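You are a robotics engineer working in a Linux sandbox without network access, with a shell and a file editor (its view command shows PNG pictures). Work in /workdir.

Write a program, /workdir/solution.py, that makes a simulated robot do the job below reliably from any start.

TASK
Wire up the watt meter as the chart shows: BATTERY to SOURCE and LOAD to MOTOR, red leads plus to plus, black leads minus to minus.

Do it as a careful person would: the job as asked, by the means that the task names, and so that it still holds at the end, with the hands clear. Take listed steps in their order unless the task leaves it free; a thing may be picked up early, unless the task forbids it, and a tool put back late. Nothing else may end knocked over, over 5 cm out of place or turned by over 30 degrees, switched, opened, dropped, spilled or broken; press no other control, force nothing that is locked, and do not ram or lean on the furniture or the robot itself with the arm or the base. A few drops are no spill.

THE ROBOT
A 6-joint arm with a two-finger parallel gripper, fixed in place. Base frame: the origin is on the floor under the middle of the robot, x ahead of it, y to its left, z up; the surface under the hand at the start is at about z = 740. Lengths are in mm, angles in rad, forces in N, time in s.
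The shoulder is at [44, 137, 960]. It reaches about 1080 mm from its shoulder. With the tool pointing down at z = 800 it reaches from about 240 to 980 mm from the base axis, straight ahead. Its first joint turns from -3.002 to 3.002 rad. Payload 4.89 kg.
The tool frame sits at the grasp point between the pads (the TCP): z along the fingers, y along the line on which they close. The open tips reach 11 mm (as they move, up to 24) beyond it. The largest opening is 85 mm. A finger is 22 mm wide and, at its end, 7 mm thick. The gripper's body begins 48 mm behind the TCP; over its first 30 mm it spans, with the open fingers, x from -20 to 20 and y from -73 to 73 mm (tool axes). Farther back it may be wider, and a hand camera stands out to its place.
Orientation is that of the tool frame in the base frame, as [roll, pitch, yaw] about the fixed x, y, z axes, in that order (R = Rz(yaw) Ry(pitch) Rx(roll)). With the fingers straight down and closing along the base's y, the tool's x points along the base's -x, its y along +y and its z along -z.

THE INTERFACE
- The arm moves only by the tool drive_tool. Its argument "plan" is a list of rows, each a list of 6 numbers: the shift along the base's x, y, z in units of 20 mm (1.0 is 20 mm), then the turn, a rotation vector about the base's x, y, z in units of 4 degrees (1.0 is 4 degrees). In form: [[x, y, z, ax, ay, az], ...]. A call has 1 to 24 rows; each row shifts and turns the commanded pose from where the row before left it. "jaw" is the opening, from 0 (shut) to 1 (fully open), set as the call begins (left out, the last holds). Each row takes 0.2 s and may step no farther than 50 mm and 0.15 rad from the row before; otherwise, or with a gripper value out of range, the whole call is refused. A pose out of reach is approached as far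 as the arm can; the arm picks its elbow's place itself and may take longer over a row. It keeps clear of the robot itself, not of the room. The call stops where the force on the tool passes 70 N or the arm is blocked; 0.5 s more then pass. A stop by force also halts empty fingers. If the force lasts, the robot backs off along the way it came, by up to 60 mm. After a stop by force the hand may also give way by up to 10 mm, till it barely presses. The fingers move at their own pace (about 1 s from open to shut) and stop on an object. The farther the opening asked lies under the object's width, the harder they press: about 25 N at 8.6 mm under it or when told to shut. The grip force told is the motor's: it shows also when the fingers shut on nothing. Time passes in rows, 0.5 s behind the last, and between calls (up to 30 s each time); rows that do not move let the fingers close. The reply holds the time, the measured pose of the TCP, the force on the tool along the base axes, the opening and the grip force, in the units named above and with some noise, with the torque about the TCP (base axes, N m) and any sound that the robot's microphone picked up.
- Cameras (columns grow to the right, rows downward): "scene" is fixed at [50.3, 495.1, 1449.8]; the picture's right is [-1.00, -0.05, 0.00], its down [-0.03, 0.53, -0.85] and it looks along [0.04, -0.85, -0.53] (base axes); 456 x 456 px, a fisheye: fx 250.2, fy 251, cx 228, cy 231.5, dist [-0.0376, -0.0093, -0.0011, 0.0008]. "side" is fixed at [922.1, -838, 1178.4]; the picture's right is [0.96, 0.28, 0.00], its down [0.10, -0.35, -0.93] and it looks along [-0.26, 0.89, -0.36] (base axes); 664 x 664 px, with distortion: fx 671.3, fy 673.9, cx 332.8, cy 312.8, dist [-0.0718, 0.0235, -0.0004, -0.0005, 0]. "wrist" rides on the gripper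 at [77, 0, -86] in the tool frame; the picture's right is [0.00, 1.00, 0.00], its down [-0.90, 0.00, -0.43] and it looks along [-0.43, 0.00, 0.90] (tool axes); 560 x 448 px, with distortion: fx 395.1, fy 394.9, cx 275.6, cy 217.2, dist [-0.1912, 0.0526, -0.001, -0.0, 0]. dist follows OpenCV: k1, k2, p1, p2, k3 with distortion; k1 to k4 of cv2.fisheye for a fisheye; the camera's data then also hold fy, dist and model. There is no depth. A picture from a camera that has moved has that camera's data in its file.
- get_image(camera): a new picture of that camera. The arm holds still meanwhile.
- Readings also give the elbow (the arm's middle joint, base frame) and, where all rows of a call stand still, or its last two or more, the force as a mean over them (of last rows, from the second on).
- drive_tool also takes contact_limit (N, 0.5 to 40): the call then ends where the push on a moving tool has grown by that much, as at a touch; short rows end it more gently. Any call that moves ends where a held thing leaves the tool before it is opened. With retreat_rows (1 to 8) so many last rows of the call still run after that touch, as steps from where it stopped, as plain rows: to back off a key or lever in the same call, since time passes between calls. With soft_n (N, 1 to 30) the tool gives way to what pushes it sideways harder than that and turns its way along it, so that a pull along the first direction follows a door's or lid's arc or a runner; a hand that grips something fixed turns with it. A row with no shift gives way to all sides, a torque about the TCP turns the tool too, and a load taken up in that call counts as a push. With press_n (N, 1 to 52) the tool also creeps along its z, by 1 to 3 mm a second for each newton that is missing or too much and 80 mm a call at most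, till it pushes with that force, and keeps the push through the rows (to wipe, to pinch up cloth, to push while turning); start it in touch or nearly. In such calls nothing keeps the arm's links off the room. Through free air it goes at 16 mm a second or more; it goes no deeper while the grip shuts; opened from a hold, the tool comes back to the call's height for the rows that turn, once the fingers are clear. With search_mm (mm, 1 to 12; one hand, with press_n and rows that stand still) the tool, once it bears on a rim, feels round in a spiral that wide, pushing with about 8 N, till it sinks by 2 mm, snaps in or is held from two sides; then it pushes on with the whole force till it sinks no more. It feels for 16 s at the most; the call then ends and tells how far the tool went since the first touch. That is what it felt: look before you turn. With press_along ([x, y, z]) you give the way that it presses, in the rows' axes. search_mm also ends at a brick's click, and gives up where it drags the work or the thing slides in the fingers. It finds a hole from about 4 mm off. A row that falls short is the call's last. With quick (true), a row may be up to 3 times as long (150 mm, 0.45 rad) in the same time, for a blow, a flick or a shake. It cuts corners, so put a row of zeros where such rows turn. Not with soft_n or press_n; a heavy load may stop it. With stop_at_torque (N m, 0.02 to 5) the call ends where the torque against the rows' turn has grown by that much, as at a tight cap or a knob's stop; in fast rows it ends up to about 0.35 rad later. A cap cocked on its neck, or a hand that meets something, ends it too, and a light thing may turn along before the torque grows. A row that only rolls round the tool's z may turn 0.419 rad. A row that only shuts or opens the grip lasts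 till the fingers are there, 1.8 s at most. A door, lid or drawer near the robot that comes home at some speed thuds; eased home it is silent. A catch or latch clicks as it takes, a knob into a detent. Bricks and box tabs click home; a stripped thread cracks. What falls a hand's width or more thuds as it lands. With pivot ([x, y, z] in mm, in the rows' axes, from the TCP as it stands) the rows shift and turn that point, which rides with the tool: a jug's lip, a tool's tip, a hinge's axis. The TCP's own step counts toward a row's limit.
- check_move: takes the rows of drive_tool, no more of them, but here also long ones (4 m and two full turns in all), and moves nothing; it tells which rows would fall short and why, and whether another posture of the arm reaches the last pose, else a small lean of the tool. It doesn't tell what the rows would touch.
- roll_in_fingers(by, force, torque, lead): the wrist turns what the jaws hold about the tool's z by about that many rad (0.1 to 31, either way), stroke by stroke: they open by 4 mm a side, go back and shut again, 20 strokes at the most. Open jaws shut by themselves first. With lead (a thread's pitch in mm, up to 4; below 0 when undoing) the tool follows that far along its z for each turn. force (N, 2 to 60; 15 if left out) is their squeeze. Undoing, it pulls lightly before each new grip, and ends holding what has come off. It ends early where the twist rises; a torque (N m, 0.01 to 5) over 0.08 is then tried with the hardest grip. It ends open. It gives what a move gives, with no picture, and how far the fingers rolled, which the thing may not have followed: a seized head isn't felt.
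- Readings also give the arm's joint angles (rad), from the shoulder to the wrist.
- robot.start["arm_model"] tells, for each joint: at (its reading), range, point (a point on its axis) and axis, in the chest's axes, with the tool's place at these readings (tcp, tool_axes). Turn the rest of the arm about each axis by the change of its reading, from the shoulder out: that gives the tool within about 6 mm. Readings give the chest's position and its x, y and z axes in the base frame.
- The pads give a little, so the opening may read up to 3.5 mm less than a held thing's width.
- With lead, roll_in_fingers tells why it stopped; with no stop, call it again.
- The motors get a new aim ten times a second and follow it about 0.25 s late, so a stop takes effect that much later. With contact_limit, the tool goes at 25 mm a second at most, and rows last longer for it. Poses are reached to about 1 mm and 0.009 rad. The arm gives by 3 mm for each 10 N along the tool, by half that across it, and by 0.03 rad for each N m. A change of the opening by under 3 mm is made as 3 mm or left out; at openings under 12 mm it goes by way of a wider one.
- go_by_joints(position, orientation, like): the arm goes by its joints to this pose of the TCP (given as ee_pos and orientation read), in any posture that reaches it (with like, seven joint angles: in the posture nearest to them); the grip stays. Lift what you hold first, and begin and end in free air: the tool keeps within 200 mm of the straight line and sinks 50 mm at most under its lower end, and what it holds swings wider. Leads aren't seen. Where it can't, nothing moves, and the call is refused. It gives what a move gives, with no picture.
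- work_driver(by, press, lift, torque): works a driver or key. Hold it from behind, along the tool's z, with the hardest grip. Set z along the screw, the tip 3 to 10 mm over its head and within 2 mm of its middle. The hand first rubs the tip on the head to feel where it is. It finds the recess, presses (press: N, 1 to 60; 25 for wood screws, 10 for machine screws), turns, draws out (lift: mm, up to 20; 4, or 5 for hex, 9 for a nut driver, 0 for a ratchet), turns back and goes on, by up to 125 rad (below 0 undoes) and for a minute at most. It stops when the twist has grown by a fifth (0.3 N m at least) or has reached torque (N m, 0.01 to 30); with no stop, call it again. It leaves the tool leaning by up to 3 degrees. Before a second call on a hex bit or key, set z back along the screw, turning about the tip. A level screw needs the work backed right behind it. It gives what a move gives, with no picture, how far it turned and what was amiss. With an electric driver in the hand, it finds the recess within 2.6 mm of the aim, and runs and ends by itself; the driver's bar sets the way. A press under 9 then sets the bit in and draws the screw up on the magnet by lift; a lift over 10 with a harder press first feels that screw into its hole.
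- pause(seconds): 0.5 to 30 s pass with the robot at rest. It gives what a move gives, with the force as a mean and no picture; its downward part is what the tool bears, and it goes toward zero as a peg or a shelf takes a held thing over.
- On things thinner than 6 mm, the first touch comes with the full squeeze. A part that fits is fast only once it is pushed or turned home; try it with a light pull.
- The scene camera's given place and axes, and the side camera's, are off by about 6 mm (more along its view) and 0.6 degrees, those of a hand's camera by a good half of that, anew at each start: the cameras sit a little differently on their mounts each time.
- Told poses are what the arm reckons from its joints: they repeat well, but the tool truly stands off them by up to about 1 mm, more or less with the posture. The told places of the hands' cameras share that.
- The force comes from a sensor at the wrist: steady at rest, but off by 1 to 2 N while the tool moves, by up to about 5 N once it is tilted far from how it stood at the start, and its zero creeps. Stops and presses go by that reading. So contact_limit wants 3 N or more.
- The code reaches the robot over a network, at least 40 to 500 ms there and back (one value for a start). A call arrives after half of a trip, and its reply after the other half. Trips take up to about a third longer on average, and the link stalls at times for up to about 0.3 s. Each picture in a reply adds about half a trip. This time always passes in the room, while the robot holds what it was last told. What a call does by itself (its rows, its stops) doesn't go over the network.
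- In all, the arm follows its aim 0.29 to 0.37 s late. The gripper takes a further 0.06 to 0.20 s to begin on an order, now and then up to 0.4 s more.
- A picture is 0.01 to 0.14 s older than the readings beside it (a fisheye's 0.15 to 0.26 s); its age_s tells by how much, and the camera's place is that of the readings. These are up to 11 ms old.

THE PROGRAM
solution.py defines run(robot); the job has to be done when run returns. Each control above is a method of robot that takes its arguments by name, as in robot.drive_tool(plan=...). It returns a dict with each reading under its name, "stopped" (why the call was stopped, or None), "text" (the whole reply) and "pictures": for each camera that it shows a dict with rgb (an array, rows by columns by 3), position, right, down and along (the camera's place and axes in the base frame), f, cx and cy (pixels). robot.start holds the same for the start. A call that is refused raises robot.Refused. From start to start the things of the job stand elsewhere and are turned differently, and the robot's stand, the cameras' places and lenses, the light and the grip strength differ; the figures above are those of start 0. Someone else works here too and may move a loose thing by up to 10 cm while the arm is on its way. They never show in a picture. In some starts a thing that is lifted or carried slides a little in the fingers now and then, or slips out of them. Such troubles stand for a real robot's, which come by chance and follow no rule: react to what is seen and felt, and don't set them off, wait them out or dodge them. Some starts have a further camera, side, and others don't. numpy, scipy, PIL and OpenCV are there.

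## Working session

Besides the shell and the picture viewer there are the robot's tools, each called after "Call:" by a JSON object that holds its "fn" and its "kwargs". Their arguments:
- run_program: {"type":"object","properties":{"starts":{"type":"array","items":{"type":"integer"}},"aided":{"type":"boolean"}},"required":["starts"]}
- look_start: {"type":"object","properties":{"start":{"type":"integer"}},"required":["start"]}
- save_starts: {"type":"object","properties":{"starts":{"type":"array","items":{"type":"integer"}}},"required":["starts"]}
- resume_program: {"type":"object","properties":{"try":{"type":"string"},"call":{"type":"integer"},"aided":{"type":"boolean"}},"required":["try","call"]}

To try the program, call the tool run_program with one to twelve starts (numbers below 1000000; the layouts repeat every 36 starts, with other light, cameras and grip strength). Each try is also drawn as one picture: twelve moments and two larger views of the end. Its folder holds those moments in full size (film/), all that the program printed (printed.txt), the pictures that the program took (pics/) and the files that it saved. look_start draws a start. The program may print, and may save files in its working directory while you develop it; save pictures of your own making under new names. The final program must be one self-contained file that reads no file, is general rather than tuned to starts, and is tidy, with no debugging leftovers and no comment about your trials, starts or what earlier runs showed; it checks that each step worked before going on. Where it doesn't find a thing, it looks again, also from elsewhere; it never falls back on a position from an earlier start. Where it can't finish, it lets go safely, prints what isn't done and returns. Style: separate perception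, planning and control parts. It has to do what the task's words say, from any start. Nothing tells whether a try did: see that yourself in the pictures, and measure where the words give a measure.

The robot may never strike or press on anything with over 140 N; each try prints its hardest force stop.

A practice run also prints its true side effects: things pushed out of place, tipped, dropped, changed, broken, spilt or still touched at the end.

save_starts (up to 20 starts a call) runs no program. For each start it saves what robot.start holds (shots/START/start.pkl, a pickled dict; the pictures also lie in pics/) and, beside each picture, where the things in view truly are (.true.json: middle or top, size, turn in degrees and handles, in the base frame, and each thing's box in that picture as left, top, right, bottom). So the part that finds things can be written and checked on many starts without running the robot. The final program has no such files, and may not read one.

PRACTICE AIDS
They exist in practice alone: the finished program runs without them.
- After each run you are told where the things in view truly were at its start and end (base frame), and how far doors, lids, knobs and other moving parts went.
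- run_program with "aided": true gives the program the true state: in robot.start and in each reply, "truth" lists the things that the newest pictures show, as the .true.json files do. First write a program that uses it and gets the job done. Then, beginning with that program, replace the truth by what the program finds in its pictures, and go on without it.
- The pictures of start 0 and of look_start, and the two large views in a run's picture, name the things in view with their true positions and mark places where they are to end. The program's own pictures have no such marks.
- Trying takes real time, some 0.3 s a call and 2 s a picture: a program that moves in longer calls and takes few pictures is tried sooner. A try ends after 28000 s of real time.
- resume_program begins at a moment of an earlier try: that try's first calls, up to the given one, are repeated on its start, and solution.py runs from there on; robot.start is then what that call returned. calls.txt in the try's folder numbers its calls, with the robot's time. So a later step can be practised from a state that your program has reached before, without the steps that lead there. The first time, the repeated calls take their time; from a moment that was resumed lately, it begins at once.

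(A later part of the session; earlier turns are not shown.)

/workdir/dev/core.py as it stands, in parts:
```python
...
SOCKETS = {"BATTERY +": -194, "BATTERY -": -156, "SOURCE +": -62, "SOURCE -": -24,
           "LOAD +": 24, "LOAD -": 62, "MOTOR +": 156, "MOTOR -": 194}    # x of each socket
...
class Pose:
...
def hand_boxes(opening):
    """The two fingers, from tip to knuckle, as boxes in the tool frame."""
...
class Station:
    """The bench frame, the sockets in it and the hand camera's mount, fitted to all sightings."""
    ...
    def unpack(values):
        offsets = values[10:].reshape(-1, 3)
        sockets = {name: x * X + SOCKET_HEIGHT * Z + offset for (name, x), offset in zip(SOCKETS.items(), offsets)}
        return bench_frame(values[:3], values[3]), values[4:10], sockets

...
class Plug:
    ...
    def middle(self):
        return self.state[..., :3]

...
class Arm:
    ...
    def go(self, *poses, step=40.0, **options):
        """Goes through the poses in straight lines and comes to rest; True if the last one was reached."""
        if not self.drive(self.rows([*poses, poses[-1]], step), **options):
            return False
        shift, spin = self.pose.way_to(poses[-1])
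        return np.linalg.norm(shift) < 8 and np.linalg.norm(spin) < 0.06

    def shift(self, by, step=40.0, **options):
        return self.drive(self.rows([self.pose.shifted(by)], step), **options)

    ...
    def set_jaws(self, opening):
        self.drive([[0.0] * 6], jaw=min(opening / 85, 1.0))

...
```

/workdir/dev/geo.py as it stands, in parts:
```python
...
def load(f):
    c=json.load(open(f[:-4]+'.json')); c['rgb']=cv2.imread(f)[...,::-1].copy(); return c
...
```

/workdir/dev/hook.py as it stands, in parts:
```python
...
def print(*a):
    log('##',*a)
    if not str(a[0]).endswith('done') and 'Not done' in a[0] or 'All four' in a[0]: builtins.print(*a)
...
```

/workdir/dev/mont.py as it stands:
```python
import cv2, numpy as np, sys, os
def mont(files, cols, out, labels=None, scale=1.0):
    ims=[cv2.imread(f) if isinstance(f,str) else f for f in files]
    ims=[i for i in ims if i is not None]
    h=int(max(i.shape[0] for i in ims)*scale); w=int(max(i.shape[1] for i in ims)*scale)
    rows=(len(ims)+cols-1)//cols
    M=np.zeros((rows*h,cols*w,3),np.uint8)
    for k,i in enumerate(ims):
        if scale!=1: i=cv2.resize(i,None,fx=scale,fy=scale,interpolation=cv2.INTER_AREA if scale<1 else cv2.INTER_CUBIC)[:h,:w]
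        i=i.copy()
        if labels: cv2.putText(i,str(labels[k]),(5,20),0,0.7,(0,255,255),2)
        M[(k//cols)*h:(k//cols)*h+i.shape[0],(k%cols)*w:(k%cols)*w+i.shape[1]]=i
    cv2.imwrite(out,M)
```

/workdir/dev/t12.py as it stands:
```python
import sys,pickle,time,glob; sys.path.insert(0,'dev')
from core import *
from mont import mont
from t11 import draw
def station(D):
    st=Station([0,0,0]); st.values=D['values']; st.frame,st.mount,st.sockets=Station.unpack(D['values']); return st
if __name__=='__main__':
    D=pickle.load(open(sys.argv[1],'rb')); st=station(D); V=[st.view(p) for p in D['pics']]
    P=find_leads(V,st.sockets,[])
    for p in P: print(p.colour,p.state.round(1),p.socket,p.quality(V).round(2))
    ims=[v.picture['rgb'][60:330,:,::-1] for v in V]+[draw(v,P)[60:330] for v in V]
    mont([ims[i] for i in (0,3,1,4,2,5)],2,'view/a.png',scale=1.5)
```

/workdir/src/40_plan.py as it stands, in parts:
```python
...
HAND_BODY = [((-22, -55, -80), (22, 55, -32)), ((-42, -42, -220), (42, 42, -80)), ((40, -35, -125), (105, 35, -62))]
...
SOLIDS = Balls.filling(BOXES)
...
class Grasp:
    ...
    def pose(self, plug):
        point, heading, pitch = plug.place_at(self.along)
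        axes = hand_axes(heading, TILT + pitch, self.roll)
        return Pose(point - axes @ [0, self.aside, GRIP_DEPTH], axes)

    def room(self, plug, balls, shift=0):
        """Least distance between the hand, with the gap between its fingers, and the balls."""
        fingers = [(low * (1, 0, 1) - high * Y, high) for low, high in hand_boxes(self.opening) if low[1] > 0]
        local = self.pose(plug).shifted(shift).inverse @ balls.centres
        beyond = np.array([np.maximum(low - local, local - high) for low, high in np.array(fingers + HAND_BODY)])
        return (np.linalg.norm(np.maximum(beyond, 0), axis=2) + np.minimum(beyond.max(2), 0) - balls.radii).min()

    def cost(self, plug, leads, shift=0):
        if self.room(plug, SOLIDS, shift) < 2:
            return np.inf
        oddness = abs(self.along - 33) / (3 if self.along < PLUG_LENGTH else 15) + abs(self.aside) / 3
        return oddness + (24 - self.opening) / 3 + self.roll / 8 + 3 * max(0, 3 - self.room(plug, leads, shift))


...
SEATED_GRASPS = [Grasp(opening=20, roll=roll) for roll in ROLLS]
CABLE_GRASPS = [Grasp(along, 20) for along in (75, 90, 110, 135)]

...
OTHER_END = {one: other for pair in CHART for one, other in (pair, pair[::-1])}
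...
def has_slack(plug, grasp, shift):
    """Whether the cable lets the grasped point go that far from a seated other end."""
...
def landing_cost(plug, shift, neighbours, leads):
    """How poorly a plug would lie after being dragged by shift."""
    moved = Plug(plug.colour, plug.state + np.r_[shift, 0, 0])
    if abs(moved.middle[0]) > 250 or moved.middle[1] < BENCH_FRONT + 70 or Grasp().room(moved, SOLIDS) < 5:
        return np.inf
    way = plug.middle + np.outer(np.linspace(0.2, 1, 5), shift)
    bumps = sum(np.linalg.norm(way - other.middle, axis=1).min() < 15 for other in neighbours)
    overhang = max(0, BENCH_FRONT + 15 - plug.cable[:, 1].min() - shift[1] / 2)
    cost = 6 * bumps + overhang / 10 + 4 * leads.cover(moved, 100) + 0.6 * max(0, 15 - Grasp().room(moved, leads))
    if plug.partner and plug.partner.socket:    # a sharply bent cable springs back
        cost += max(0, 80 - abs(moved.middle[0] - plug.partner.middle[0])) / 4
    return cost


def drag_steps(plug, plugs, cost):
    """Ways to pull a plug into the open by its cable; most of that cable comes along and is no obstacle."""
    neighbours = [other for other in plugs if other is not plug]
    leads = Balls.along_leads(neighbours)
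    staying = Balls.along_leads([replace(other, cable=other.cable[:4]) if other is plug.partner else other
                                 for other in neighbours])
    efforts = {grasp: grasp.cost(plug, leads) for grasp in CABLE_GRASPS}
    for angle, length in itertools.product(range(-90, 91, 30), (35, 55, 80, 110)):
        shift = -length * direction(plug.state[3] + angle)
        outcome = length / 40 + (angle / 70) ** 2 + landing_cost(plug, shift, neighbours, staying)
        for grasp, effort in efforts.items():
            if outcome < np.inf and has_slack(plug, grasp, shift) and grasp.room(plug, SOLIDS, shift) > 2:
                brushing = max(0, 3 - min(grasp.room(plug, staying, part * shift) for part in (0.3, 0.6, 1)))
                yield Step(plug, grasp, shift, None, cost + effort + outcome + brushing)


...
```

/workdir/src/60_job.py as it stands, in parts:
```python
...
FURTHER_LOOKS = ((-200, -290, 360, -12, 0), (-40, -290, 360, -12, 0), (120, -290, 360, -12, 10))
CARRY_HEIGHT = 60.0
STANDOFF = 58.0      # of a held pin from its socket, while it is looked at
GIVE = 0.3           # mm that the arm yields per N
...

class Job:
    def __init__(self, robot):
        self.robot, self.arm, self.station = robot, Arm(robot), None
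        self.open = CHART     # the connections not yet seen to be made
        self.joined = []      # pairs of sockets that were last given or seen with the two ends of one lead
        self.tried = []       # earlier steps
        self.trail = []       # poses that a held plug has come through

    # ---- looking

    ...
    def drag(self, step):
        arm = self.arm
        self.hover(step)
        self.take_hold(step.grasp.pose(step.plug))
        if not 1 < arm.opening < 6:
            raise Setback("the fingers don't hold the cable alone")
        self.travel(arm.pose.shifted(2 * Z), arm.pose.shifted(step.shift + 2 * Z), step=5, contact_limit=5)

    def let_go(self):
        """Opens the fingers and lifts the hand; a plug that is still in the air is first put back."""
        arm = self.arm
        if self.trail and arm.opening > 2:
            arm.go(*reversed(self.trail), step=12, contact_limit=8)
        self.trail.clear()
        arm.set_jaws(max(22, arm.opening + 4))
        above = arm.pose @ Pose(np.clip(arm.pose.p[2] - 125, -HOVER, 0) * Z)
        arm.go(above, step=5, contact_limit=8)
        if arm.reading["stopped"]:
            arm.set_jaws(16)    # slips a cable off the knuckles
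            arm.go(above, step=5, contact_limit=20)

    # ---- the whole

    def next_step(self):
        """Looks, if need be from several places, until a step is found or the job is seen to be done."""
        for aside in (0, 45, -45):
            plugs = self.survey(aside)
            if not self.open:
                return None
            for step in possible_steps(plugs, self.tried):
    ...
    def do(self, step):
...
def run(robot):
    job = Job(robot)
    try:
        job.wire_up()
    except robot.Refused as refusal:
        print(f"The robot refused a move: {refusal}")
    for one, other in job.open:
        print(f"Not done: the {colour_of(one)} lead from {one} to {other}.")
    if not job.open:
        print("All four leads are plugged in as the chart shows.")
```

```bash
cd /workdir; cat src/30_plugs.py src/35_cables.py; cat dev/build.sh dev/ev.py
```

```text
# ======================================================================================
# Perception: plugs
# ======================================================================================

def plug_radius(along):
    return np.interp(along, *zip(*PLUG_PROFILE))


def outline_marks():
    """Marks on a plug's outline: distance from the tip, to the side, towards the rim; outward normal."""
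    marks = [(0.3, 0, 0, -1, 0)] * 2
    for side in (-1, 1):
        marks += [(along, side * plug_radius(along), 0, 0, side)
                  for along in (3, 5, 7, 9, 19, 24, 29, 34, 39, 42, 49, 53)]
        marks += [(along, side * plug_radius(along), 0, 0.55, side * 0.84) for along in (43.8, 44.8, 45.8)]
        marks += [(PIN, side * 4, 3.8, -1, 0)] * 2
    return np.array(marks, float)


OUTLINE = outline_marks()
ON_PIN = OUTLINE[:, 0] < PIN


@dataclass(eq=False)
class Plug:
    """A plug's state is its grip's middle, its heading and its pitch; or many states, row by row."""
    colour: str
    state: np.ndarray
    socket: str = None
    cable: np.ndarray = None      # points along its half of the cable
    partner: "Plug" = None

    @classmethod
    def pointing(cls, colour, tip, axis, socket=None):
        return cls(colour, np.r_[tip - MIDDLE * axis, angles_of(axis)], socket)

    @property
    def middle(self):
        return self.state[..., :3]

    @property
    def axis(self):
        return direction(self.state[..., 3], self.state[..., 4])

    @property
    def tip(self):
        return self.at(0)

    def at(self, along):
        return self.middle + np.multiply.outer(MIDDLE - np.asarray(along), self.axis)

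    def place_at(self, along):
        """Point, heading and pitch of the lead this far from the pin's tip, on the plug or on its cable."""
        if along <= PLUG_LENGTH:
            return self.at(along), *self.state[3:]
        index = round((along - PLUG_LENGTH) / (CABLE_LENGTH / 2) * (len(self.cable) - 1))
        heading, _ = angles_of(unit(self.cable[index - 1] - self.cable[index + 1]))
        return np.r_[self.cable[index, :2], max(PLUG_RADIUS, self.cable[index, 2] - 10)], heading, 0.0

    def seen_from(self, pose):
        """The same plug in the frame of this pose."""
        return Plug.pointing(self.colour, pose.inverse @ self.tip, self.axis @ pose.R)

    def varied(self, changes):
        """Shifted to the side, ahead and up, then turned in heading and pitch."""
        shifts = changes[:, :3] @ turn(Z, self.state[3]).T
        return Plug(self.colour, self.state + np.c_[shifts, changes[:, 3:]], self.socket)

    def match(self, views, band):
        """Contrast across the outline of the body and of the pin, 1 at best, for rows of states."""
        middle, axis = self.middle[:, None], self.axis[:, None]
        along, across, rim, back, out = OUTLINE.T[..., None]
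        shade = "even_red" if self.socket and self.colour == "red" else self.colour
        contrast, count = 0, 0
        for view in views:
            ray = unit(middle - view.pose.p)
            side = unit(np.cross(axis, ray))
            rim_side = np.cross(axis, side) * np.sign((axis * ray).sum(-1, keepdims=True))
            edge = middle + (MIDDLE - along) * axis + across * side + rim * rim_side
            normal = out * side - back * axis
            inward = np.minimum(band, plug_radius(along))
            pixels = view.project(np.stack([edge - inward * normal, edge + band * normal]))
            shown = pixel_values(view.unhidden, pixels[1]) > 0.5
            if self.colour == "black":
                shown &= ON_PIN | (pixel_values(view.colours.near_red, pixels).max(0) < 0.3)
            inside, outside = np.where(ON_PIN, pixel_values(view.colours.gold, pixels),
                                       pixel_values(view.colours[shade], pixels))
            contrast, count = contrast + shown * (inside - outside), count + shown
        body = OUTLINE[:, 0] > 27 if self.socket else ~ON_PIN
        return [contrast[:, part].sum(1) / (count[:, part].sum(1) + 1) for part in (body, ON_PIN)]

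    def quality(self, views):
        return np.ravel(Plug(self.colour, self.state[None], self.socket).match(views, 2.0))

    def fitted(self, views, leeway=(15, 15, 15, 40, 30), sizes=(3, 3, 2, 2, 1, 1, 1, 0.5, 0.5, 0.25, 0.25)):
        """The state near this one that fits the views best; leeway weighs each kind of change."""
        steps = grid(*[(0, -1, 1)] * 5).reshape(-1, 5) * (1, 1, 1, 2.5, 2.5)
        change = np.zeros(5)
        for size in sizes:
            changes = change + size * steps
            body, pin = self.varied(changes).match(views, max(size, 1.0))
            reluctance = 0.03 * ((changes / leeway) ** 2).sum(1)
            change = changes[np.argmax(body + (0 if self.socket else 0.6 * pin) - reluctance)]
        return Plug(self.colour, self.varied(change[None]).state[0], self.socket)

    def overlaps(self, other):
        return np.linalg.norm(self.at([8, 25]) - other.at([8, 25]), axis=1).min() < 7


def is_outside_boxes(points):
    low, high = np.moveaxis(BOXES, 1, 0)[..., :2]
    return ~np.all((points[..., None, :2] > low + 2) & (points[..., None, :2] < high), -1).any(-1)


def plug_guesses(view, colour):
    """Plugs that seem to lie on the bench in this view: a thick stroke with gold at its end."""
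    spots = grid(range(-420, 420, 3), range(-400, 50, 3), [PLUG_RADIUS]).reshape(-1, 3)
    disc = cv2.getStructuringElement(cv2.MORPH_ELLIPSE, (7, 7))
    thick = np.minimum(cv2.erode(view.colours.red + view.colours.black, disc), cv2.dilate(view.colours[colour], disc))
    spots = spots[is_outside_boxes(spots + 7 * Y) & (view.sample(thick, spots) > 0.5)]
    states = np.c_[spots, np.zeros((len(spots), 2))][:, None] + np.arange(-180, 180, 8)[:, None] * np.eye(5)[3]
    states = states[view.sample(view.colours.gold, Plug(colour, states).at(7)) > 0.3]
    body, pin = Plug(colour, states).match([view], 2.5)
    score, guesses = np.minimum(body, 2.5 * pin) + body + pin, []
    for index in np.argsort(-score)[:np.sum((body > 0.3) & (pin > 0.1))]:
        guess = Plug(colour, states[index])
        if not any(guess.overlaps(other) for other in guesses):
            guesses.append(guess)
    return guesses


def find_loose_plugs(views, colour, known):
    """The plugs of this colour that lie about where no known plug is, the clearest first."""
    found = []
    for guess in itertools.chain.from_iterable(plug_guesses(view, colour) for view in views):
        if not any(guess.overlaps(plug) for _, plug in found):
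            plug = guess.fitted(views)
            body, pin = plug.quality(views)
            if body > 0.25 and pin > 0.15 and body + pin / 2 > 0.6 and is_outside_boxes(plug.tip):
                found.append((body + pin, plug))
    plugs = []
    for _, plug in sorted(found, key=lambda entry: -entry[0]):
        taken = any(np.linalg.norm(plug.middle - other.middle) < 9 for other in known)
        if not taken and not any(plug.overlaps(other) for other in plugs):
            plugs.append(plug)
    return plugs


# ======================================================================================
# Perception: cables
# ======================================================================================

def stroke_at(views, colour, points):
    """How clearly the views that show the points have a thin line there."""
    total, count = 0.05, 0.25
    for view in views:
        pixels = view.project(points)
        shown = pixel_values(view.unhidden, pixels)
        total, count = total + shown * pixel_values(view.colours.strokes[colour], pixels), count + shown
    return total / count


def trace_cable(views, plug, steps=16, beam=150):
    """The half of the cable that leaves this plug, by a beam search for a smooth line in space."""
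    bends = grid(range(-32, 33, 4), range(-14, 15, 7)).reshape(-1, 2)
    step = CABLE_LENGTH / 2 / steps
    paths, angles, scores = plug.at([PLUG_LENGTH])[None], angles_of(-plug.axis)[None], np.zeros(1)
    for _ in range(steps):
        parent = np.repeat(np.arange(len(paths)), len(bends))
        bend = np.tile(bends, (len(paths), 1))
        start, angles = paths[parent, -1], angles[parent] + bend
        end = start + step * direction(*angles.T)
        angles[end[:, 2] < CABLE_RADIUS, 1] = 0
        end[:, 2] = np.maximum(end[:, 2], CABLE_RADIUS)
        scores = (scores[parent] + stroke_at(views, plug.colour, np.stack([(start + end) / 2, end])).mean(0)
                  - ((bend / (45, 40)) ** 2).sum(1) - end[:, 2] / 400)
        order = np.argsort(-scores)[:8 * beam]
        cells = np.c_[end[order] / (1.5, 1.5, 3), angles[order, 0] / 10].round()
        keep = order[np.sort(np.unique(cells, axis=0, return_index=True)[1])[:beam]]
        paths, angles, scores = np.hstack([paths[parent[keep]], end[keep, None]]), angles[keep], scores[keep]
    return paths[0]


def pair_up(plugs, joined):
    """Makes partners of those plugs of one colour whose half cables meet or whose sockets are known as joined."""
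    def gap(pair):
        one, other = (plug.cable for plug in pair)
        seen = np.linalg.norm(one[-1] - other[-1]) + 15 * (1 + unit(one[-1] - one[-3]) @ unit(other[-1] - other[-3]))
        return min(seen, 30) if {plug.socket for plug in pair} in joined else seen

    pairs = sorted(itertools.combinations(plugs, 2), key=gap)
    if pairs and gap(pairs[0]) < 42:
        rest = [pair for pair in pairs if not set(pair) & set(pairs[0])]
        for one, other in pairs[:1] + rest[:1]:
            one.partner, other.partner = other, one


def find_seated_plug(views, name, socket):
    """The plug that sticks in this socket, if there is one."""
    guess = Plug.pointing(colour_of(name), socket + (PIN - 2) * Y, Y, name)
    plug = guess.fitted(views, leeway=(1, 40, 1, 4, 4))
    return plug if plug.quality(views)[0] > 0.35 else None


def is_believable(views, plug):
    """A poor match counts only if a cable leaves it and it doesn't seem sunk into the bench."""
    body, pin = plug.quality(views)
    has_cable = stroke_at(views, plug.colour, plug.cable).mean() > 0.35
    return plug.socket or min(body, pin) > 0.5 or (has_cable and (body + pin > 1 or plug.middle[2] > 3.2))


def find_leads(views, sockets, joined):
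    """All plugs in view, seated or loose, each with its half cable and its partner."""
    everything = []
    for colour in COLOURS:
        plugs = [find_seated_plug(views, name, sockets[name]) for name in SOCKETS if colour_of(name) == colour]
        plugs = [plug for plug in plugs if plug] + find_loose_plugs(views, colour, everything)
        for plug in plugs:
            plug.cable = trace_cable(views, plug)
        plugs = [plug for plug in plugs if is_believable(views, plug)][:4]
        pair_up(plugs, joined)
        everything += plugs
    return everything


#!/bin/bash
# build.sh [extra dev files...]: concatenates the parts into solution.py
cd /workdir; cat src/*.py > dev/core.py; cat dev/core.py "$@" > solution.py; python3 -m py_compile solution.py
import sys,pickle,glob,re; sys.path.insert(0,'dev')
from core import *
from t12 import station
for d in sorted(glob.glob('runs/%s_*'%sys.argv[1]),key=lambda d:int(d.split('start')[1])):
    L=open(d+'/log.txt').read().split('\n'); fs=sorted(glob.glob(d+'/s[0-9]*.pkl')); res='?'
    if fs:
        D=pickle.load(open(fs[-1],'rb')); st=station(D)
        if D['truth']:
            T=[st.frame.inverse@t['centre'] for t in D['truth'] if 'plug' in t['name']]
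            n=[min(SOCKETS,key=lambda k:abs(SOCKETS[k]-t[0])) if t[2]>30 and t[1]>-30 else None for t in T]
            ok=len(T)==8 and all(n[i] and OTHER_END[n[i]]==n[i+1] for i in range(0,8,2))
            res=('PAIRS OK' if ok else 'BAD')+' depth %.1f..%.1f'%(min(t[1] for t in T)+28,max(t[1] for t in T)+28)
    F=[-float(m.group(1)) for l in L for m in [re.search(r'F \[ *[-\d.]+ +([-\d.]+) ',l)] if m]
    snapF=[]
    for i,l in enumerate(L):
        if l.rstrip().endswith('snap'): snapF.append(-float(re.search(r'F \[ *[-\d.]+ +([-\d.]+) ',L[i-1] if 'F [' in L[i-1] else L[i-2]).group(1)))
    g=[float(m.group(1)) for l in L for m in [re.search(r' w 1[12]\.\d ([\d.]+)',l)] if m]
    rooms=[float(re.search(r'room ([-\d.]+)',l).group(1)) for l in L if l.startswith('STEP') and 'room' in l]
    print(d[5:],res,'| steps',len(rooms),'minroom',min(rooms,default=0),'covered',sum('covered True' in l for l in L),'| grip %.0f'%np.median(g or [0]),'presnap',[round(f) for f in snapF],'maxF',max(F,default=0),'wig',sum('WIGGLE' in l for l in L),'drags',sum('DRAG' in l for l in L),'looks',sum(l.startswith('   held') for l in L),'| short',sum(1 for l in L if l.startswith('SURVEY') and (' 8 plugs' not in l or 'unpaired 0' not in l)))
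    for l in L:
        if l.startswith('##') and not l.endswith(': done') and 'All four' not in l: print('      ',l[:150])
```

```bash
cd /workdir; rm -rf src_v3; cp -r src src_v3; python3 - <<'E'
import re
p='src/60_job.py'; s=open(p).read()
old=s[s.index('        arm.set_jaws(max(22, arm.opening + 4))'):s.index('    # ---- the whole')]
new='''        arm.set_jaws(max(22, arm.opening + 4))
        self.rise()

    def rise(self):
        """Lifts the hand above the leads' reach; a cable that clings to it is given slack till it slips off."""
        arm = self.arm
        for limit in (8, 8, 8, 8, 14, 14, 25, 25):
            arm.go(arm.pose @ Pose(min(0, arm.pose.p[2] - CLEAR_HEIGHT) * Z), step=5, contact_limit=limit)
            if not arm.reading["stopped"]:
                return
            arm.set_jaws(16)
            arm.shift(np.clip(3 * arm.force, -15, 15) * (1, 1, 0), step=5, contact_limit=8)
        raise Stuck("the hand is caught in a lead")

'''
s=s.replace(old,new)
s=s.replace('''CARRY_HEIGHT = 60.0
''','''CARRY_HEIGHT, CLEAR_HEIGHT = 60.0, 170.0
''')
s=s.replace('''class Job:
''','''class Stuck(Exception):
    """The hand can't go on without tearing at something."""


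class Job:
''')
s=s.replace('''    except robot.Refused as refusal:
        print(f"The robot refused a move: {refusal}")
''','''    except (Stuck, robot.Refused) as trouble:
        print(f"Stopped: {trouble}")
''')
open(p,'w').write(s)
p='src/40_plan.py'; s=open(p).read()
s=s.replace('CABLE_GRASPS = [Grasp(along, 20) for along in (75, 90, 110, 135)]','DRAG_GRASPS = [Grasp(along, 20) for along in (2, 75, 90, 110, 135)]    # on the pin or on the cable')
s=s.replace('for grasp in CABLE_GRASPS','for grasp in DRAG_GRASPS')
s=s.replace('"""Ways to pull a plug into the open by its cable; most of that cable comes along and is no obstacle."""','"""Ways to pull a plug into the open; most of its cable comes along and is no obstacle."""')
open(p,'w').write(s)
p='src/60_job.py'; s=open(p).read()
s=s.replace("the fingers don't hold the cable alone","the fingers don't hold the lead alone")
open(p,'w').write(s)
E
cat > dev/mkresume.py <<'E'
import pickle,sys
D=pickle.load(open(sys.argv[1],'rb'))
open('dev/resume.py','w').write('''
def run(robot):
    class R:
        Refused=robot.Refused
        start=dict(robot.start,pictures=robot.get_image(camera="wrist")["pictures"])
        def __getattr__(s,k): return getattr(robot,k)
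    job=Job(R()); st=job.station=Station([0,0,0]); st.values=np.array(%r); st.frame,st.mount,st.sockets=st.unpack(st.values); job.arm.frame=st.frame
    if %s: job.rise()
    while (step := job.next_step()) and len(job.tried) < %s: job.do(step)
    builtins.print('open',job.open)
'''%(list(map(float,D['values'])),sys.argv[2],sys.argv[3]))
E
python3 dev/mkresume.py runs/021_start80/s14.pkl True 8; dev/build.sh dev/hook.py dev/resume.py; sed -n 328,332p runs/021_start80/calls.txt; head -3 runs/021_start80/calls.txt
```

```text
328 602.1 s drive_tool
329 605.0 s drive_tool
330 606.4 s drive_tool
331 609.3 s drive_tool
332 615.2 s drive_tool
1 2.5 s drive_tool
2 2.6 s get_image
3 5.0 s drive_tool
```

Call:
{"fn": "resume_program", "kwargs": {"try": "021_start80", "call": 330, "aided": true}}

```text
start 80: the program ran to its end; ended at 741 s after 75 calls; force stops 0; side effects: none; picture: runs/022_start80/film.png
truly, at the start (base frame, mm): red test lead middle [628.0, -114.0, 744.0]; red banana plug middle [610.0, -30.0, 746.0], turned -9.0 degrees; red banana plug middle [672.0, -39.0, 746.0], turned -10.0 degrees; black test lead middle [647.0, -155.0, 743.0]; black banana plug middle [712.0, -98.0, 746.0], turned -70.0 degrees; black banana plug middle [734.0, -157.0, 746.0], turned -70.0 degrees; red test lead middle [772.0, -285.0, 743.0]; red banana plug middle [795.0, -202.0, 746.0], turned -37.0 degrees; red banana plug middle [845.0, -239.0, 746.0], turned -37.0 degrees; black test lead middle [868.0, -360.0, 743.0]; black banana plug middle [888.0, -276.0, 746.0], turned -34.0 degrees; black banana plug middle [939.0, -310.0, 746.0], turned -34.0 degrees; large motor bell middle [453.0, 71.0, 756.0], turned -45.0 degrees; copper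 stator middle [541.0, 152.0, 751.0], turned -45.0 degrees; brass nut middle [368.0, 113.0, 747.0], turned -45.0 degrees
truly, at the end (base frame, mm): red test lead middle [687.0, -67.0, 770.0]; red banana plug middle [692.0, 32.0, 778.0], turned -45.0 degrees; red banana plug middle [785.0, -61.0, 778.0], turned -45.0 degrees; black test lead middle [715.0, -82.0, 765.0]; black banana plug middle [718.0, 6.0, 778.0], turned -45.0 degrees; black banana plug middle [812.0, -88.0, 778.0], turned -45.0 degrees; red test lead middle [845.0, -216.0, 758.0]; red banana plug middle [846.0, -122.0, 778.0], turned -45.0 degrees; red banana plug middle [939.0, -215.0, 778.0], turned -45.0 degrees; black test lead middle [865.0, -248.0, 771.0]; black banana plug middle [872.0, -149.0, 778.0], turned -44.0 degrees; black banana plug middle [965.0, -242.0, 778.0], turned -46.0 degrees; large motor bell middle [453.0, 71.0, 756.0], turned -45.0 degrees; copper stator middle [541.0, 152.0, 751.0], turned -45.0 degrees; wiring chart middle [957.0, 24.0, 873.0], turned -45.0 degrees; brass nut middle [368.0, 113.0, 747.0], turned -45.0 degrees
open []
```

```bash
cd /workdir; head -12 runs/022_start80/log.txt | cut -c1-200; python3 dev/ev.py 022; python3 dev/mkresume.py runs/021_start82/s16.pkl True 14; dev/build.sh dev/hook.py dev/resume.py
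```

```text
   c1 t 609.6 [ 137.4 -109.    69.5] F [-0.1  5.9 -1. ] w 21.1 0.1 {'contact_limit': 8} stopped in row 11: F changed by as much as was asked; the commanded pose now lies on the r 
   c2 t 615.5 [ 137.5 -110.9   69.4] F [0.2 4.  0.7] w 14.8 0.0 {'jaw': 0.18823529411764706}  
   c3 t 616.9 [ 138.2 -100.    68.8] F [-0.1  0.4  0.7] w 14.8 0.1 {'contact_limit': 8}  
SURVEY 1 call 10 cpu 1.7 8 plugs; seated [('B+', 16.5, 0.63), ('S+', 16.2, 0.68), ('B-', 16.5, 0.78), ('S-', 16.5, 0.79), ('L-', 16.0, 0.82), ('M-', 16.5, 0.77)] unpaired 0
   plan cpu 0.9 254
STEP r[118.4 -58.9   5.5  18.1  -1.9] -> MOTOR + (33, 24, 0, 0.0) cost 1.9 room 13.8 covered False call 11
   c12 t 634.6 [123.3 -72.5  90.4] F [0.1 0.6 1.5] w 24.0 0.0 {'jaw': 0.2823529411764706}  
   c14 t 636.1 [123.1 -72.8  80.1] F [0.4 0.6 1.5] w 24.0 0.0   
   c15 t 639.2 [121.4 -65.4  34.4] F [0.4 0.2 1.5] w 24.0 0.0 {'contact_limit': 5}  
   c16 t 642.0 [119.2 -63.1  25.4] F [0.4 0.5 2.3] w 24.0 0.1 {'contact_limit': 3}  
   c17 t 643.5 [118.8 -63.2  25.6] F [-1.5 -0.1  4.2] w 12.0 31.2 {'jaw': 0.0}  
   c18 t 644.7 [118.8 -63.4  27.5] F [-0.1  0.9  0.8] w 12.0 30.8 {'contact_limit': 8}  
022_start80 PAIRS OK depth 16.9..17.8 | steps 2 minroom 13.8 covered 0 | grip 31 presnap [14, 13] maxF 20.7 wig 0 drags 0 looks 2 | short 0
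```

Call:
{"fn": "resume_program", "kwargs": {"try": "021_start82", "call": 386, "aided": true}}

```text
start 82: the program ran to its end; ended at 1181 s after 415 calls; force stops 0; side effects: none; picture: runs/023_start82/film.png
truly, at the start (base frame, mm): red test lead middle [575.0, -46.0, 743.0]; red banana plug middle [605.0, 35.0, 746.0], turned -41.0 degrees; red banana plug middle [651.0, -6.0, 746.0], turned -41.0 degrees; black test lead middle [672.0, -111.0, 743.0]; black banana plug middle [745.0, -65.0, 746.0], turned -79.0 degrees; black banana plug middle [757.0, -125.0, 746.0], turned -79.0 degrees; red test lead middle [745.0, -201.0, 743.0]; red banana plug middle [813.0, -148.0, 746.0], turned -73.0 degrees; red banana plug middle [831.0, -208.0, 746.0], turned -73.0 degrees; black test lead middle [820.0, -314.0, 743.0]; black banana plug middle [861.0, -238.0, 746.0], turned -49.0 degrees; black banana plug middle [901.0, -284.0, 746.0], turned -49.0 degrees; large motor bell middle [453.0, 71.0, 756.0], turned -45.0 degrees; copper stator middle [541.0, 152.0, 751.0], turned -45.0 degrees; brass nut middle [368.0, 113.0, 747.0], turned -45.0 degrees; wiring chart middle [957.0, 24.0, 873.0], turned -45.0 degrees
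truly, at the end (base frame, mm): red test lead middle [685.0, -49.0, 760.0]; red banana plug middle [690.0, 31.0, 778.0], turned -45.0 degrees; red banana plug middle [785.0, -61.0, 778.0], turned -45.0 degrees; black test lead middle [660.0, -60.0, 763.0]; black banana plug middle [718.0, 6.0, 778.0], turned -45.0 degrees; black banana plug middle [588.0, -41.0, 746.0], turned 73.0 degrees; red test lead middle [841.0, -221.0, 772.0]; red banana plug middle [846.0, -122.0, 778.0], turned -45.0 degrees; red banana plug middle [939.0, -215.0, 778.0], turned -45.0 degrees; black test lead middle [868.0, -248.0, 767.0]; black banana plug middle [873.0, -149.0, 778.0], turned -45.0 degrees; black banana plug middle [966.0, -242.0, 778.0], turned -45.0 degrees; wiring chart middle [957.0, 24.0, 873.0], turned -45.0 degrees; wing rib middle [917.0, -440.0, 758.0], turned -45.0 degrees; wing rib middle [945.0, -459.0, 758.0], turned -45.0 degrees; rib holder middle [944.0, -484.0, 746.0], turned -45.0 degrees
open [('BATTERY -', 'SOURCE -')]
```

```bash
cd /workdir; head -6 runs/023_start82/log.txt | cut -c1-150;  grep -E "STEP|##" runs/023_start82/log.txt | cut -c1-150; python3 dev/t17.py -290 0 $(ls runs/023_start82/s*.pkl | sed -n '1p;2p;3p;4p;5p;7p;9p;12p;15p') >/dev/null
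```

```text
   c1 t 669.6 [-144.5 -111.4   58.1] F [1.4 7.1 0.6] w 22.4 0.1 {'contact_limit': 8} stopped in row 9: F changed by as much as was asked; the commande
   c2 t 671.1 [-144.5 -112.    58. ] F [1.3 5.4 0.9] w 15.6 0.0 {'jaw': 0.18823529411764706}  
   c3 t 672.7 [-140.8  -97.7   58.2] F [-0.1 -0.2  1.4] w 15.6 0.1 {'contact_limit': 8}  
SURVEY 1 call 10 cpu 1.7 8 plugs; seated [('B+', 15.8, 0.66), ('S+', 15.5, 0.73), ('L+', 16.0, 0.71), ('M+', 16.0, 0.76), ('B-', 16.3, 0.56), ('L-', 1
   plan cpu 0.3 40
STEP b[-164.6  -39.3    7.    45.9   -1.2] -> DRAG [-76.6 -79.   -0. ] (90, 20, 0.0, 0.0) cost 17.3 room 9.1 covered True call 11
STEP b[-164.6  -39.3    7.    45.9   -1.2] -> DRAG [-76.6 -79.   -0. ] (90, 20, 0.0, 0.0) cost 17.3 room 9.1 covered True call 11
## dragging a black plug clear: stopped in row 11: the force on the tool changed by as much as was asked; the commanded pose now lies on the row's lin
STEP b[-170.8  -43.1    6.5   50.1   -3.8] -> DRAG [-70.5 -84.4  -0. ] (90, 20, 0.0, 0.0) cost 16.3 room 5.8 covered True call 29
## dragging a black plug clear: stopped in row 11: the force on the tool changed by as much as was asked; the commanded pose now lies on the row's lin
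STEP b[-177.8  -46.4    7.2   55.8   -1.2] -> DRAG [-61.9 -90.9  -0. ] (90, 20, 0.0, 0.0) cost 20.2 room 6.4 covered True call 47
## dragging a black plug clear: stopped in row 10: the force on the tool changed by as much as was asked; the commanded pose now lies on the row's lin
STEP b[-180.5  -52.3    6.5   61.2   -6.2] -> DRAG [-52.9 -96.4  -0. ] (90, 20, 0.0, 0.0) cost 17.1 room 7.0 covered True call 65
## dragging a black plug clear: stopped in row 10: the force on the tool changed by as much as was asked; the commanded pose now lies on the row's lin
STEP b[-183.9  -57.6    6.2   68.     1.2] -> DRAG [ -41.2 -102.    -0. ] (90, 20, 0.0, 0.0) cost 19.4 room 6.5 covered True call 83
## dragging a black plug clear: stopped in row 10: the force on the tool changed by as much as was asked; the commanded pose now lies on the row's lin
STEP b[-186.2  -60.9    6.    68.    -7.5] -> DRAG [-30.  -74.2  -0. ] (90, 20, 0.0, 0.0) cost 33.0 room 6.1 covered True call 99
## dragging a black plug clear: stopped in row 10: the force on the tool changed by as much as was asked; the commanded pose now lies on the row's lin
STEP b[-190.5  -67.4    6.8   76.    -2.5] -> DRAG [-19.4 -77.6  -0. ] (90, 20, 0.0, 0.0) cost 25.6 room 5.1 covered True call 115
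## dragging a black plug clear: stopped in row 9: the force on the tool changed by as much as was asked; the commanded pose now lies on the row's line
STEP b[-189.   -70.2    4.8   82.8    3.8] -> SOURCE - (30, 24, 0, 0.0) cost 39.7 room -7.0 covered True call 131
## SOURCE -: something lies under the fingers
STEP b[-189.7  -69.7    8.5   81.5   -3.8] -> DRAG [ -16.3 -108.8   -0. ] (2, 20, 0.0, 0.0) cost 34.5 room 1.4 covered True call 146
## dragging a black plug clear: done
STEP b[-202.2 -158.4    7.5  126.5   -3.8] -> DRAG [-32.7  44.2  -0. ] (135, 20, 0.0, 0.0) cost 43.7 room -5.5 covered False call 194
## dragging a black plug clear: done
STEP r[-62.3 -18.   38.2  -1.2  -0.6]SOURCE + -> SOURCE + (33.0, 20, 0.0, 0) cost -8.7 room 54.2 covered False call 210
## SOURCE +: the plug hasn't snapped in
STEP b[-206.3 -145.1    6.5  125.1   -1.2] -> DRAG [-20.1  28.6  -0. ] (135, 20, 0.0, 0.0) cost 59.8 room -7.9 covered False call 284
## dragging a black plug clear: done
STEP b[-210.4 -141.2    5.5  122.1   -1.9] -> DRAG [ 18.6 -29.6  -0. ] (110, 20, 0.0, 0.0) cost 45.0 room -3.3 covered False call 327
## dragging a black plug clear: something lies under the fingers
STEP b[-210.3 -141.6    6.8  122.8    0.6] -> DRAG [-18.9  29.4  -0. ] (135, 20, 0.0, 0.0) cost 60.1 room -2.4 covered False call 372
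## dragging a black plug clear: the fingers don't hold the lead alone
```

View /workdir/view/a.png

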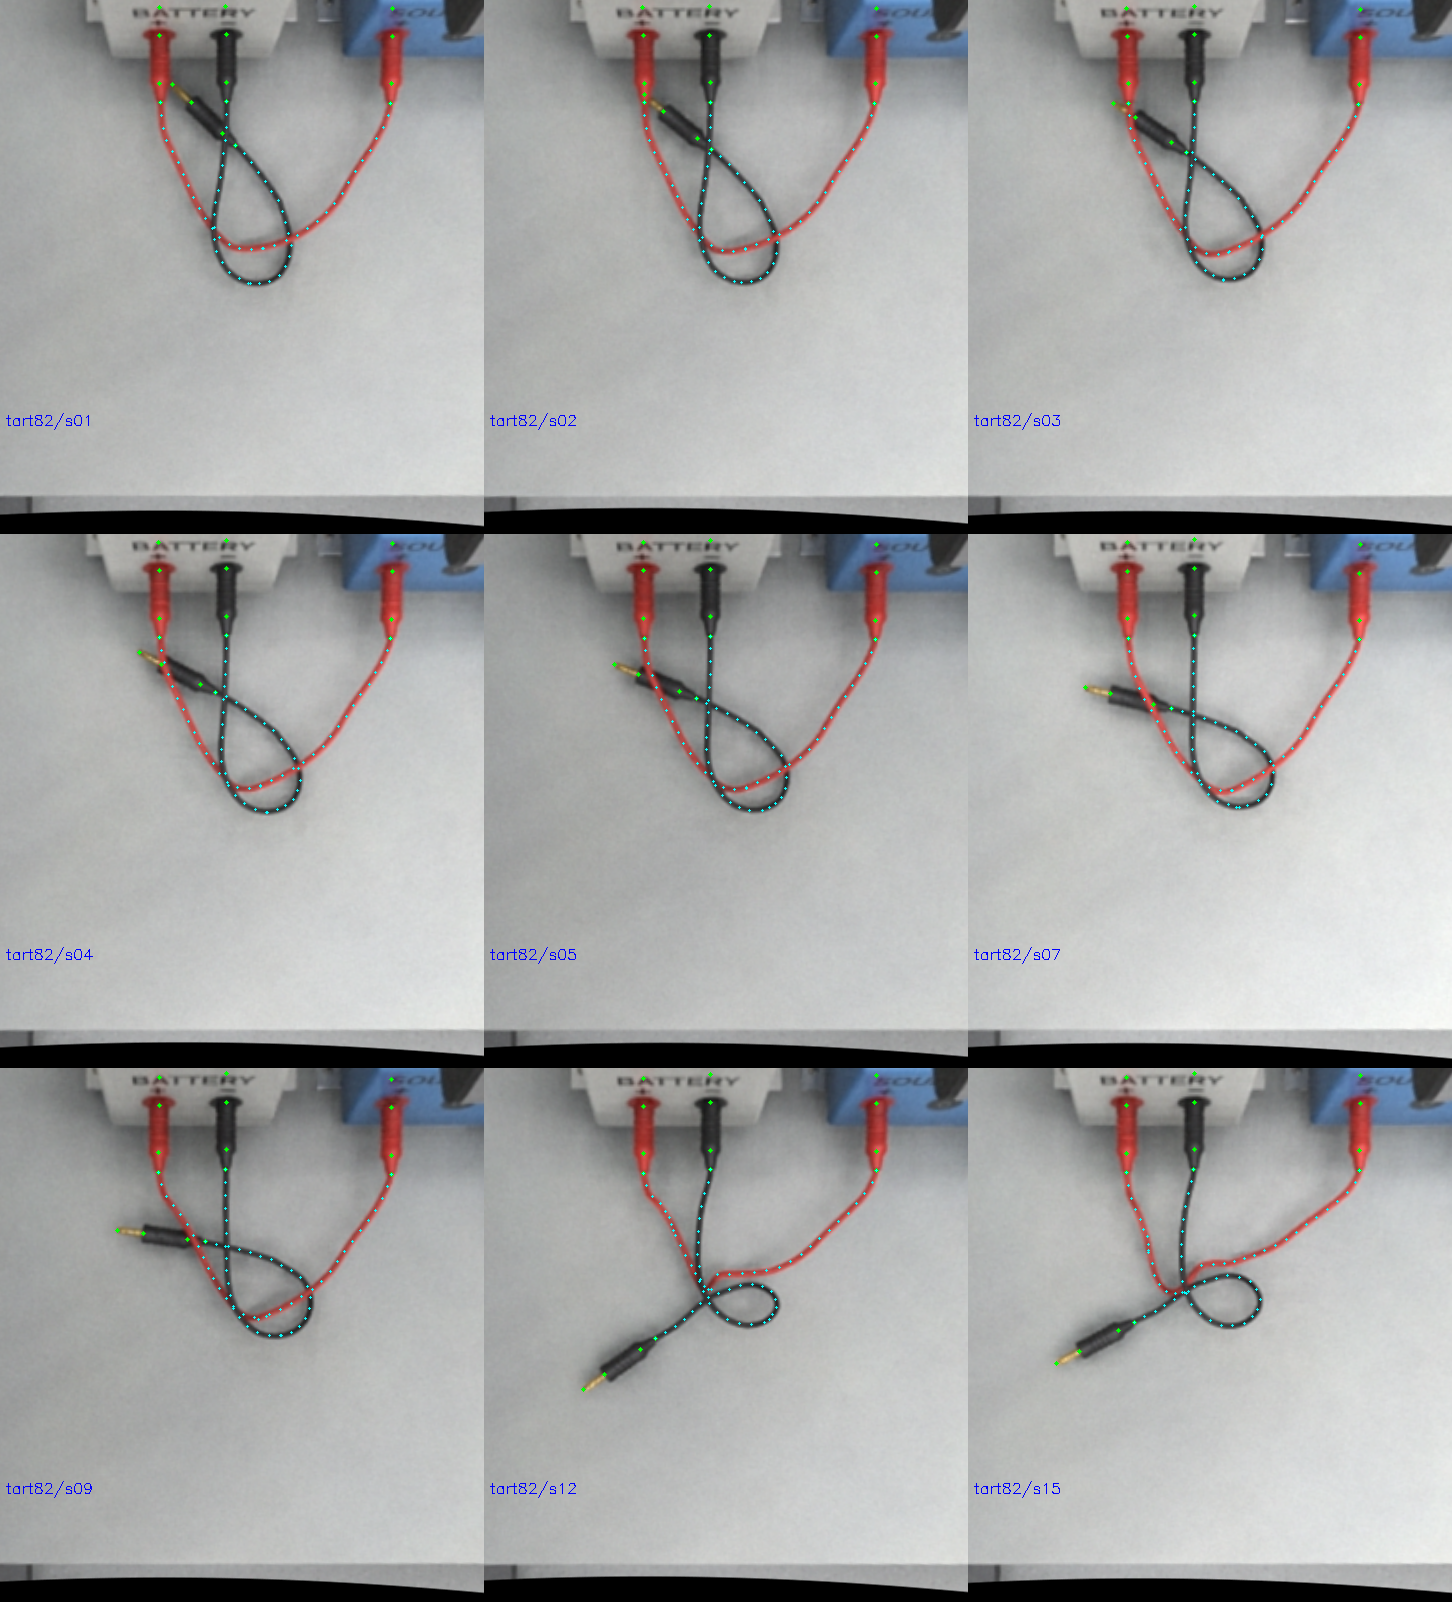

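```bash
cd /workdir; python3 - <<'E'
p='src/40_plan.py'; s=open(p).read()
old=s[s.index('    def room(self, plug, balls, shift=0):'):s.index('    def cost(self, plug, leads, shift=0):')]
new='''    def room(self, plug, balls, shift=0):
        """Least distance between the balls and the hand (with the gap between its fingers) at one or more shifts."""
        fingers = [(low * (1, 0, 1) - high * Y, high) for low, high in hand_boxes(self.opening) if low[1] > 0]
        local = self.pose(plug).inverse @ (balls.centres - shift)
        beyond = np.array([np.maximum(low - local, local - high) for low, high in np.array(fingers + HAND_BODY)])
        return (np.linalg.norm(np.maximum(beyond, 0), axis=-1) + np.minimum(beyond.max(-1), 0) - balls.radii).min()

'''
s=s.replace(old,new)
s=s.replace('''    if plug.partner and plug.partner.socket:    # a sharply bent cable springs back
        cost += max(0, 80 - abs(moved.middle[0] - plug.partner.middle[0])) / 4
''','''    if plug.partner and plug.partner.socket:    # the cable should run in a wide bow towards the other socket
        here, there = SOCKETS[plug.partner.socket], SOCKETS[OTHER_END[plug.partner.socket]]
        cost += max(0, 80 - np.sign(there - here) * (moved.middle[0] - here)) / 4
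''')
s=s.replace('''        for grasp, effort in efforts.items():
            if outcome < np.inf and has_slack(plug, grasp, shift) and grasp.room(plug, SOLIDS, shift) > 2:
                brushing = max(0, 3 - min(grasp.room(plug, staying, part * shift) for part in (0.3, 0.6, 1)))
''','''        way = np.linspace(0.25 * shift, shift, length // 12)[:, None]
        for grasp, effort in efforts.items():
            if outcome + effort < np.inf and has_slack(plug, grasp, shift) and grasp.room(plug, SOLIDS, shift) > 2:
                brushing = 2 * max(0, 3 - grasp.room(plug, staying, way))
''')
s=s.replace("(2, 75, 90, 110, 135)]","(2, 75, 90, 110, 135, 155)]")
open(p,'w').write(s)
E
dev/build.sh dev/hook.py dev/resume.py; cat dev/t26.py; for r in 018 019; do python3 dev/ev.py $r | cut -c1-60,120-220; done
```

```text
import sys,pickle,glob,re; sys.path.insert(0,'dev')
from core import *
from t12 import station
from mont import mont
np.set_printoptions(suppress=True,precision=1,linewidth=200)
# surveys that led to a drag: draw the step that the present planner picks
fs=[]
for d in sorted(glob.glob(sys.argv[1])):
    n=0
    for l in open(d+'/log.txt'):
        if l.startswith('SURVEY'): n=int(l.split()[1])
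        if l.startswith('STEP') and 'DRAG' in l: fs.append(d+'/s%02d.pkl'%n)
ims=[]; k=1.0
for f in fs[int(sys.argv[2]):int(sys.argv[2])+15]:
    D=pickle.load(open(f,'rb')); st=station(D); V=[st.view(p) for p in D['pics']]; P=find_leads(V,st.sockets,[]); s=possible_steps(P,[])[0]
    im=np.full((300,560,3),200,np.uint8); px=lambda q:tuple(np.round([q[0]+280,20-q[1]]).astype(int))
    for b in BOXES[:3]: cv2.rectangle(im,px(b[0]),px(b[1]),(120,120,120),-1)
    for p in sorted(P,key=lambda p:p.socket is not None):
        c=(0,0,220) if p.colour=='red' else (0,0,0)
        cv2.polylines(im,[np.array([px(q) for q in p.cable])],False,c,3); cv2.line(im,px(p.at(20)),px(p.at(44)),c,11); cv2.line(im,px(p.at(0)),px(p.at(14)),(0,160,200),3)
    g=s.plug.place_at(s.grasp.along)[0]; cv2.arrowedLine(im,px(g),px(g+s.shift+[1e-3,0,0]),(0,160,0),2); cv2.circle(im,px(g),7,(255,0,0),2)
    cv2.putText(im,f[5:-4]+' %s %.1f'%(s.socket,s.cost),(5,292),0,0.5,(255,0,0),1); ims.append(im)
print(len(fs)); mont(ims,3,'view/a.png')
018_start62 PAIRS OK depth 17.0..17.3 | steps 8 minroom 0.5 ] maxF 23.1 wig 0 drags 0 looks 8 | short 0
018_start63 PAIRS OK depth 17.7..18.4 | steps 9 minroom 4.5 ] maxF 22.9 wig 6 drags 1 looks 10 | short 0
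018_start67 PAIRS OK depth 16.3..16.7 | steps 10 minroom 5.35] maxF 20.6 wig 3 drags 2 looks 9 | short 0
018_start68 PAIRS OK depth 17.5..18.4 | steps 8 minroom 2.2 ] maxF 22.2 wig 3 drags 0 looks 8 | short 0
018_start70 PAIRS OK depth 18.6..18.8 | steps 13 minroom 2.04] maxF 22.7 wig 0 drags 5 looks 8 | short 0
018_start71 PAIRS OK depth 18.4..19.2 | steps 9 minroom 4.5 ] maxF 22.1 wig 3 drags 1 looks 8 | short 0
018_start77 PAIRS OK depth 18.7..18.8 | steps 9 minroom 3.0 ] maxF 22.3 wig 0 drags 1 looks 8 | short 0
018_start83 PAIRS OK depth 18.3..19.0 | steps 9 minroom 2.9 ] maxF 22.7 wig 0 drags 1 looks 8 | short 0
018_start90 PAIRS OK depth 17.8..18.6 | steps 9 minroom 9.3 ] maxF 22.8 wig 0 drags 1 looks 8 | short 0
018_start96 PAIRS OK depth 19.2..20.1 | steps 8 minroom 3.2 ] maxF 22.7 wig 0 drags 0 looks 8 | short 0
018_start105 PAIRS OK depth 18.1..18.9 | steps 9 minroom 1.8] maxF 23.1 wig 0 drags 1 looks 8 | short 0
018_start130 PAIRS OK depth 19.1..19.4 | steps 8 minroom 13.16] maxF 22.6 wig 0 drags 0 looks 8 | short 0
019_start139 ? | steps 10 minroom 7.6 covered 1 | grip 29 prs 2 looks 8 | short 0
019_start142 ? | steps 9 minroom 3.1 covered 1 | grip 26 pre1 looks 8 | short 0
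019_start1001 ? | steps 10 minroom 3.3 covered 1 | grip 31 ps 2 looks 9 | short 0
019_start1002 ? | steps 8 minroom -6.1 covered 0 | grip 26 ps 0 looks 8 | short 0
019_start1003 ? | steps 10 minroom 6.7 covered 1 | grip 35 ps 2 looks 8 | short 0
019_start1004 ? | steps 8 minroom 3.3 covered 0 | grip 31 prs 0 looks 8 | short 0
019_start1005 ? | steps 9 minroom 2.7 covered 1 | grip 34 prs 1 looks 8 | short 0
019_start1006 ? | steps 9 minroom 2.9 covered 1 | grip 37 prs 1 looks 8 | short 0
019_start1007 ? | steps 9 minroom 2.7 covered 1 | grip 30 pr 1 looks 8 | short 0
019_start1008 ? | steps 9 minroom 0.4 covered 1 | grip 29 prs 1 looks 8 | short 0
019_start1009 ? | steps 9 minroom 2.9 covered 1 | grip 30 prs 1 looks 8 | short 0
019_start1010 ? | steps 8 minroom 2.3 covered 1 | grip 30 prs 0 looks 8 | short 0
```

```bash
cd /workdir; python3 dev/t26.py 'runs/018_*' 0; cp view/a.png view/b.png; python3 dev/t26.py 'runs/019_*' 0
```

```text
13
12
```

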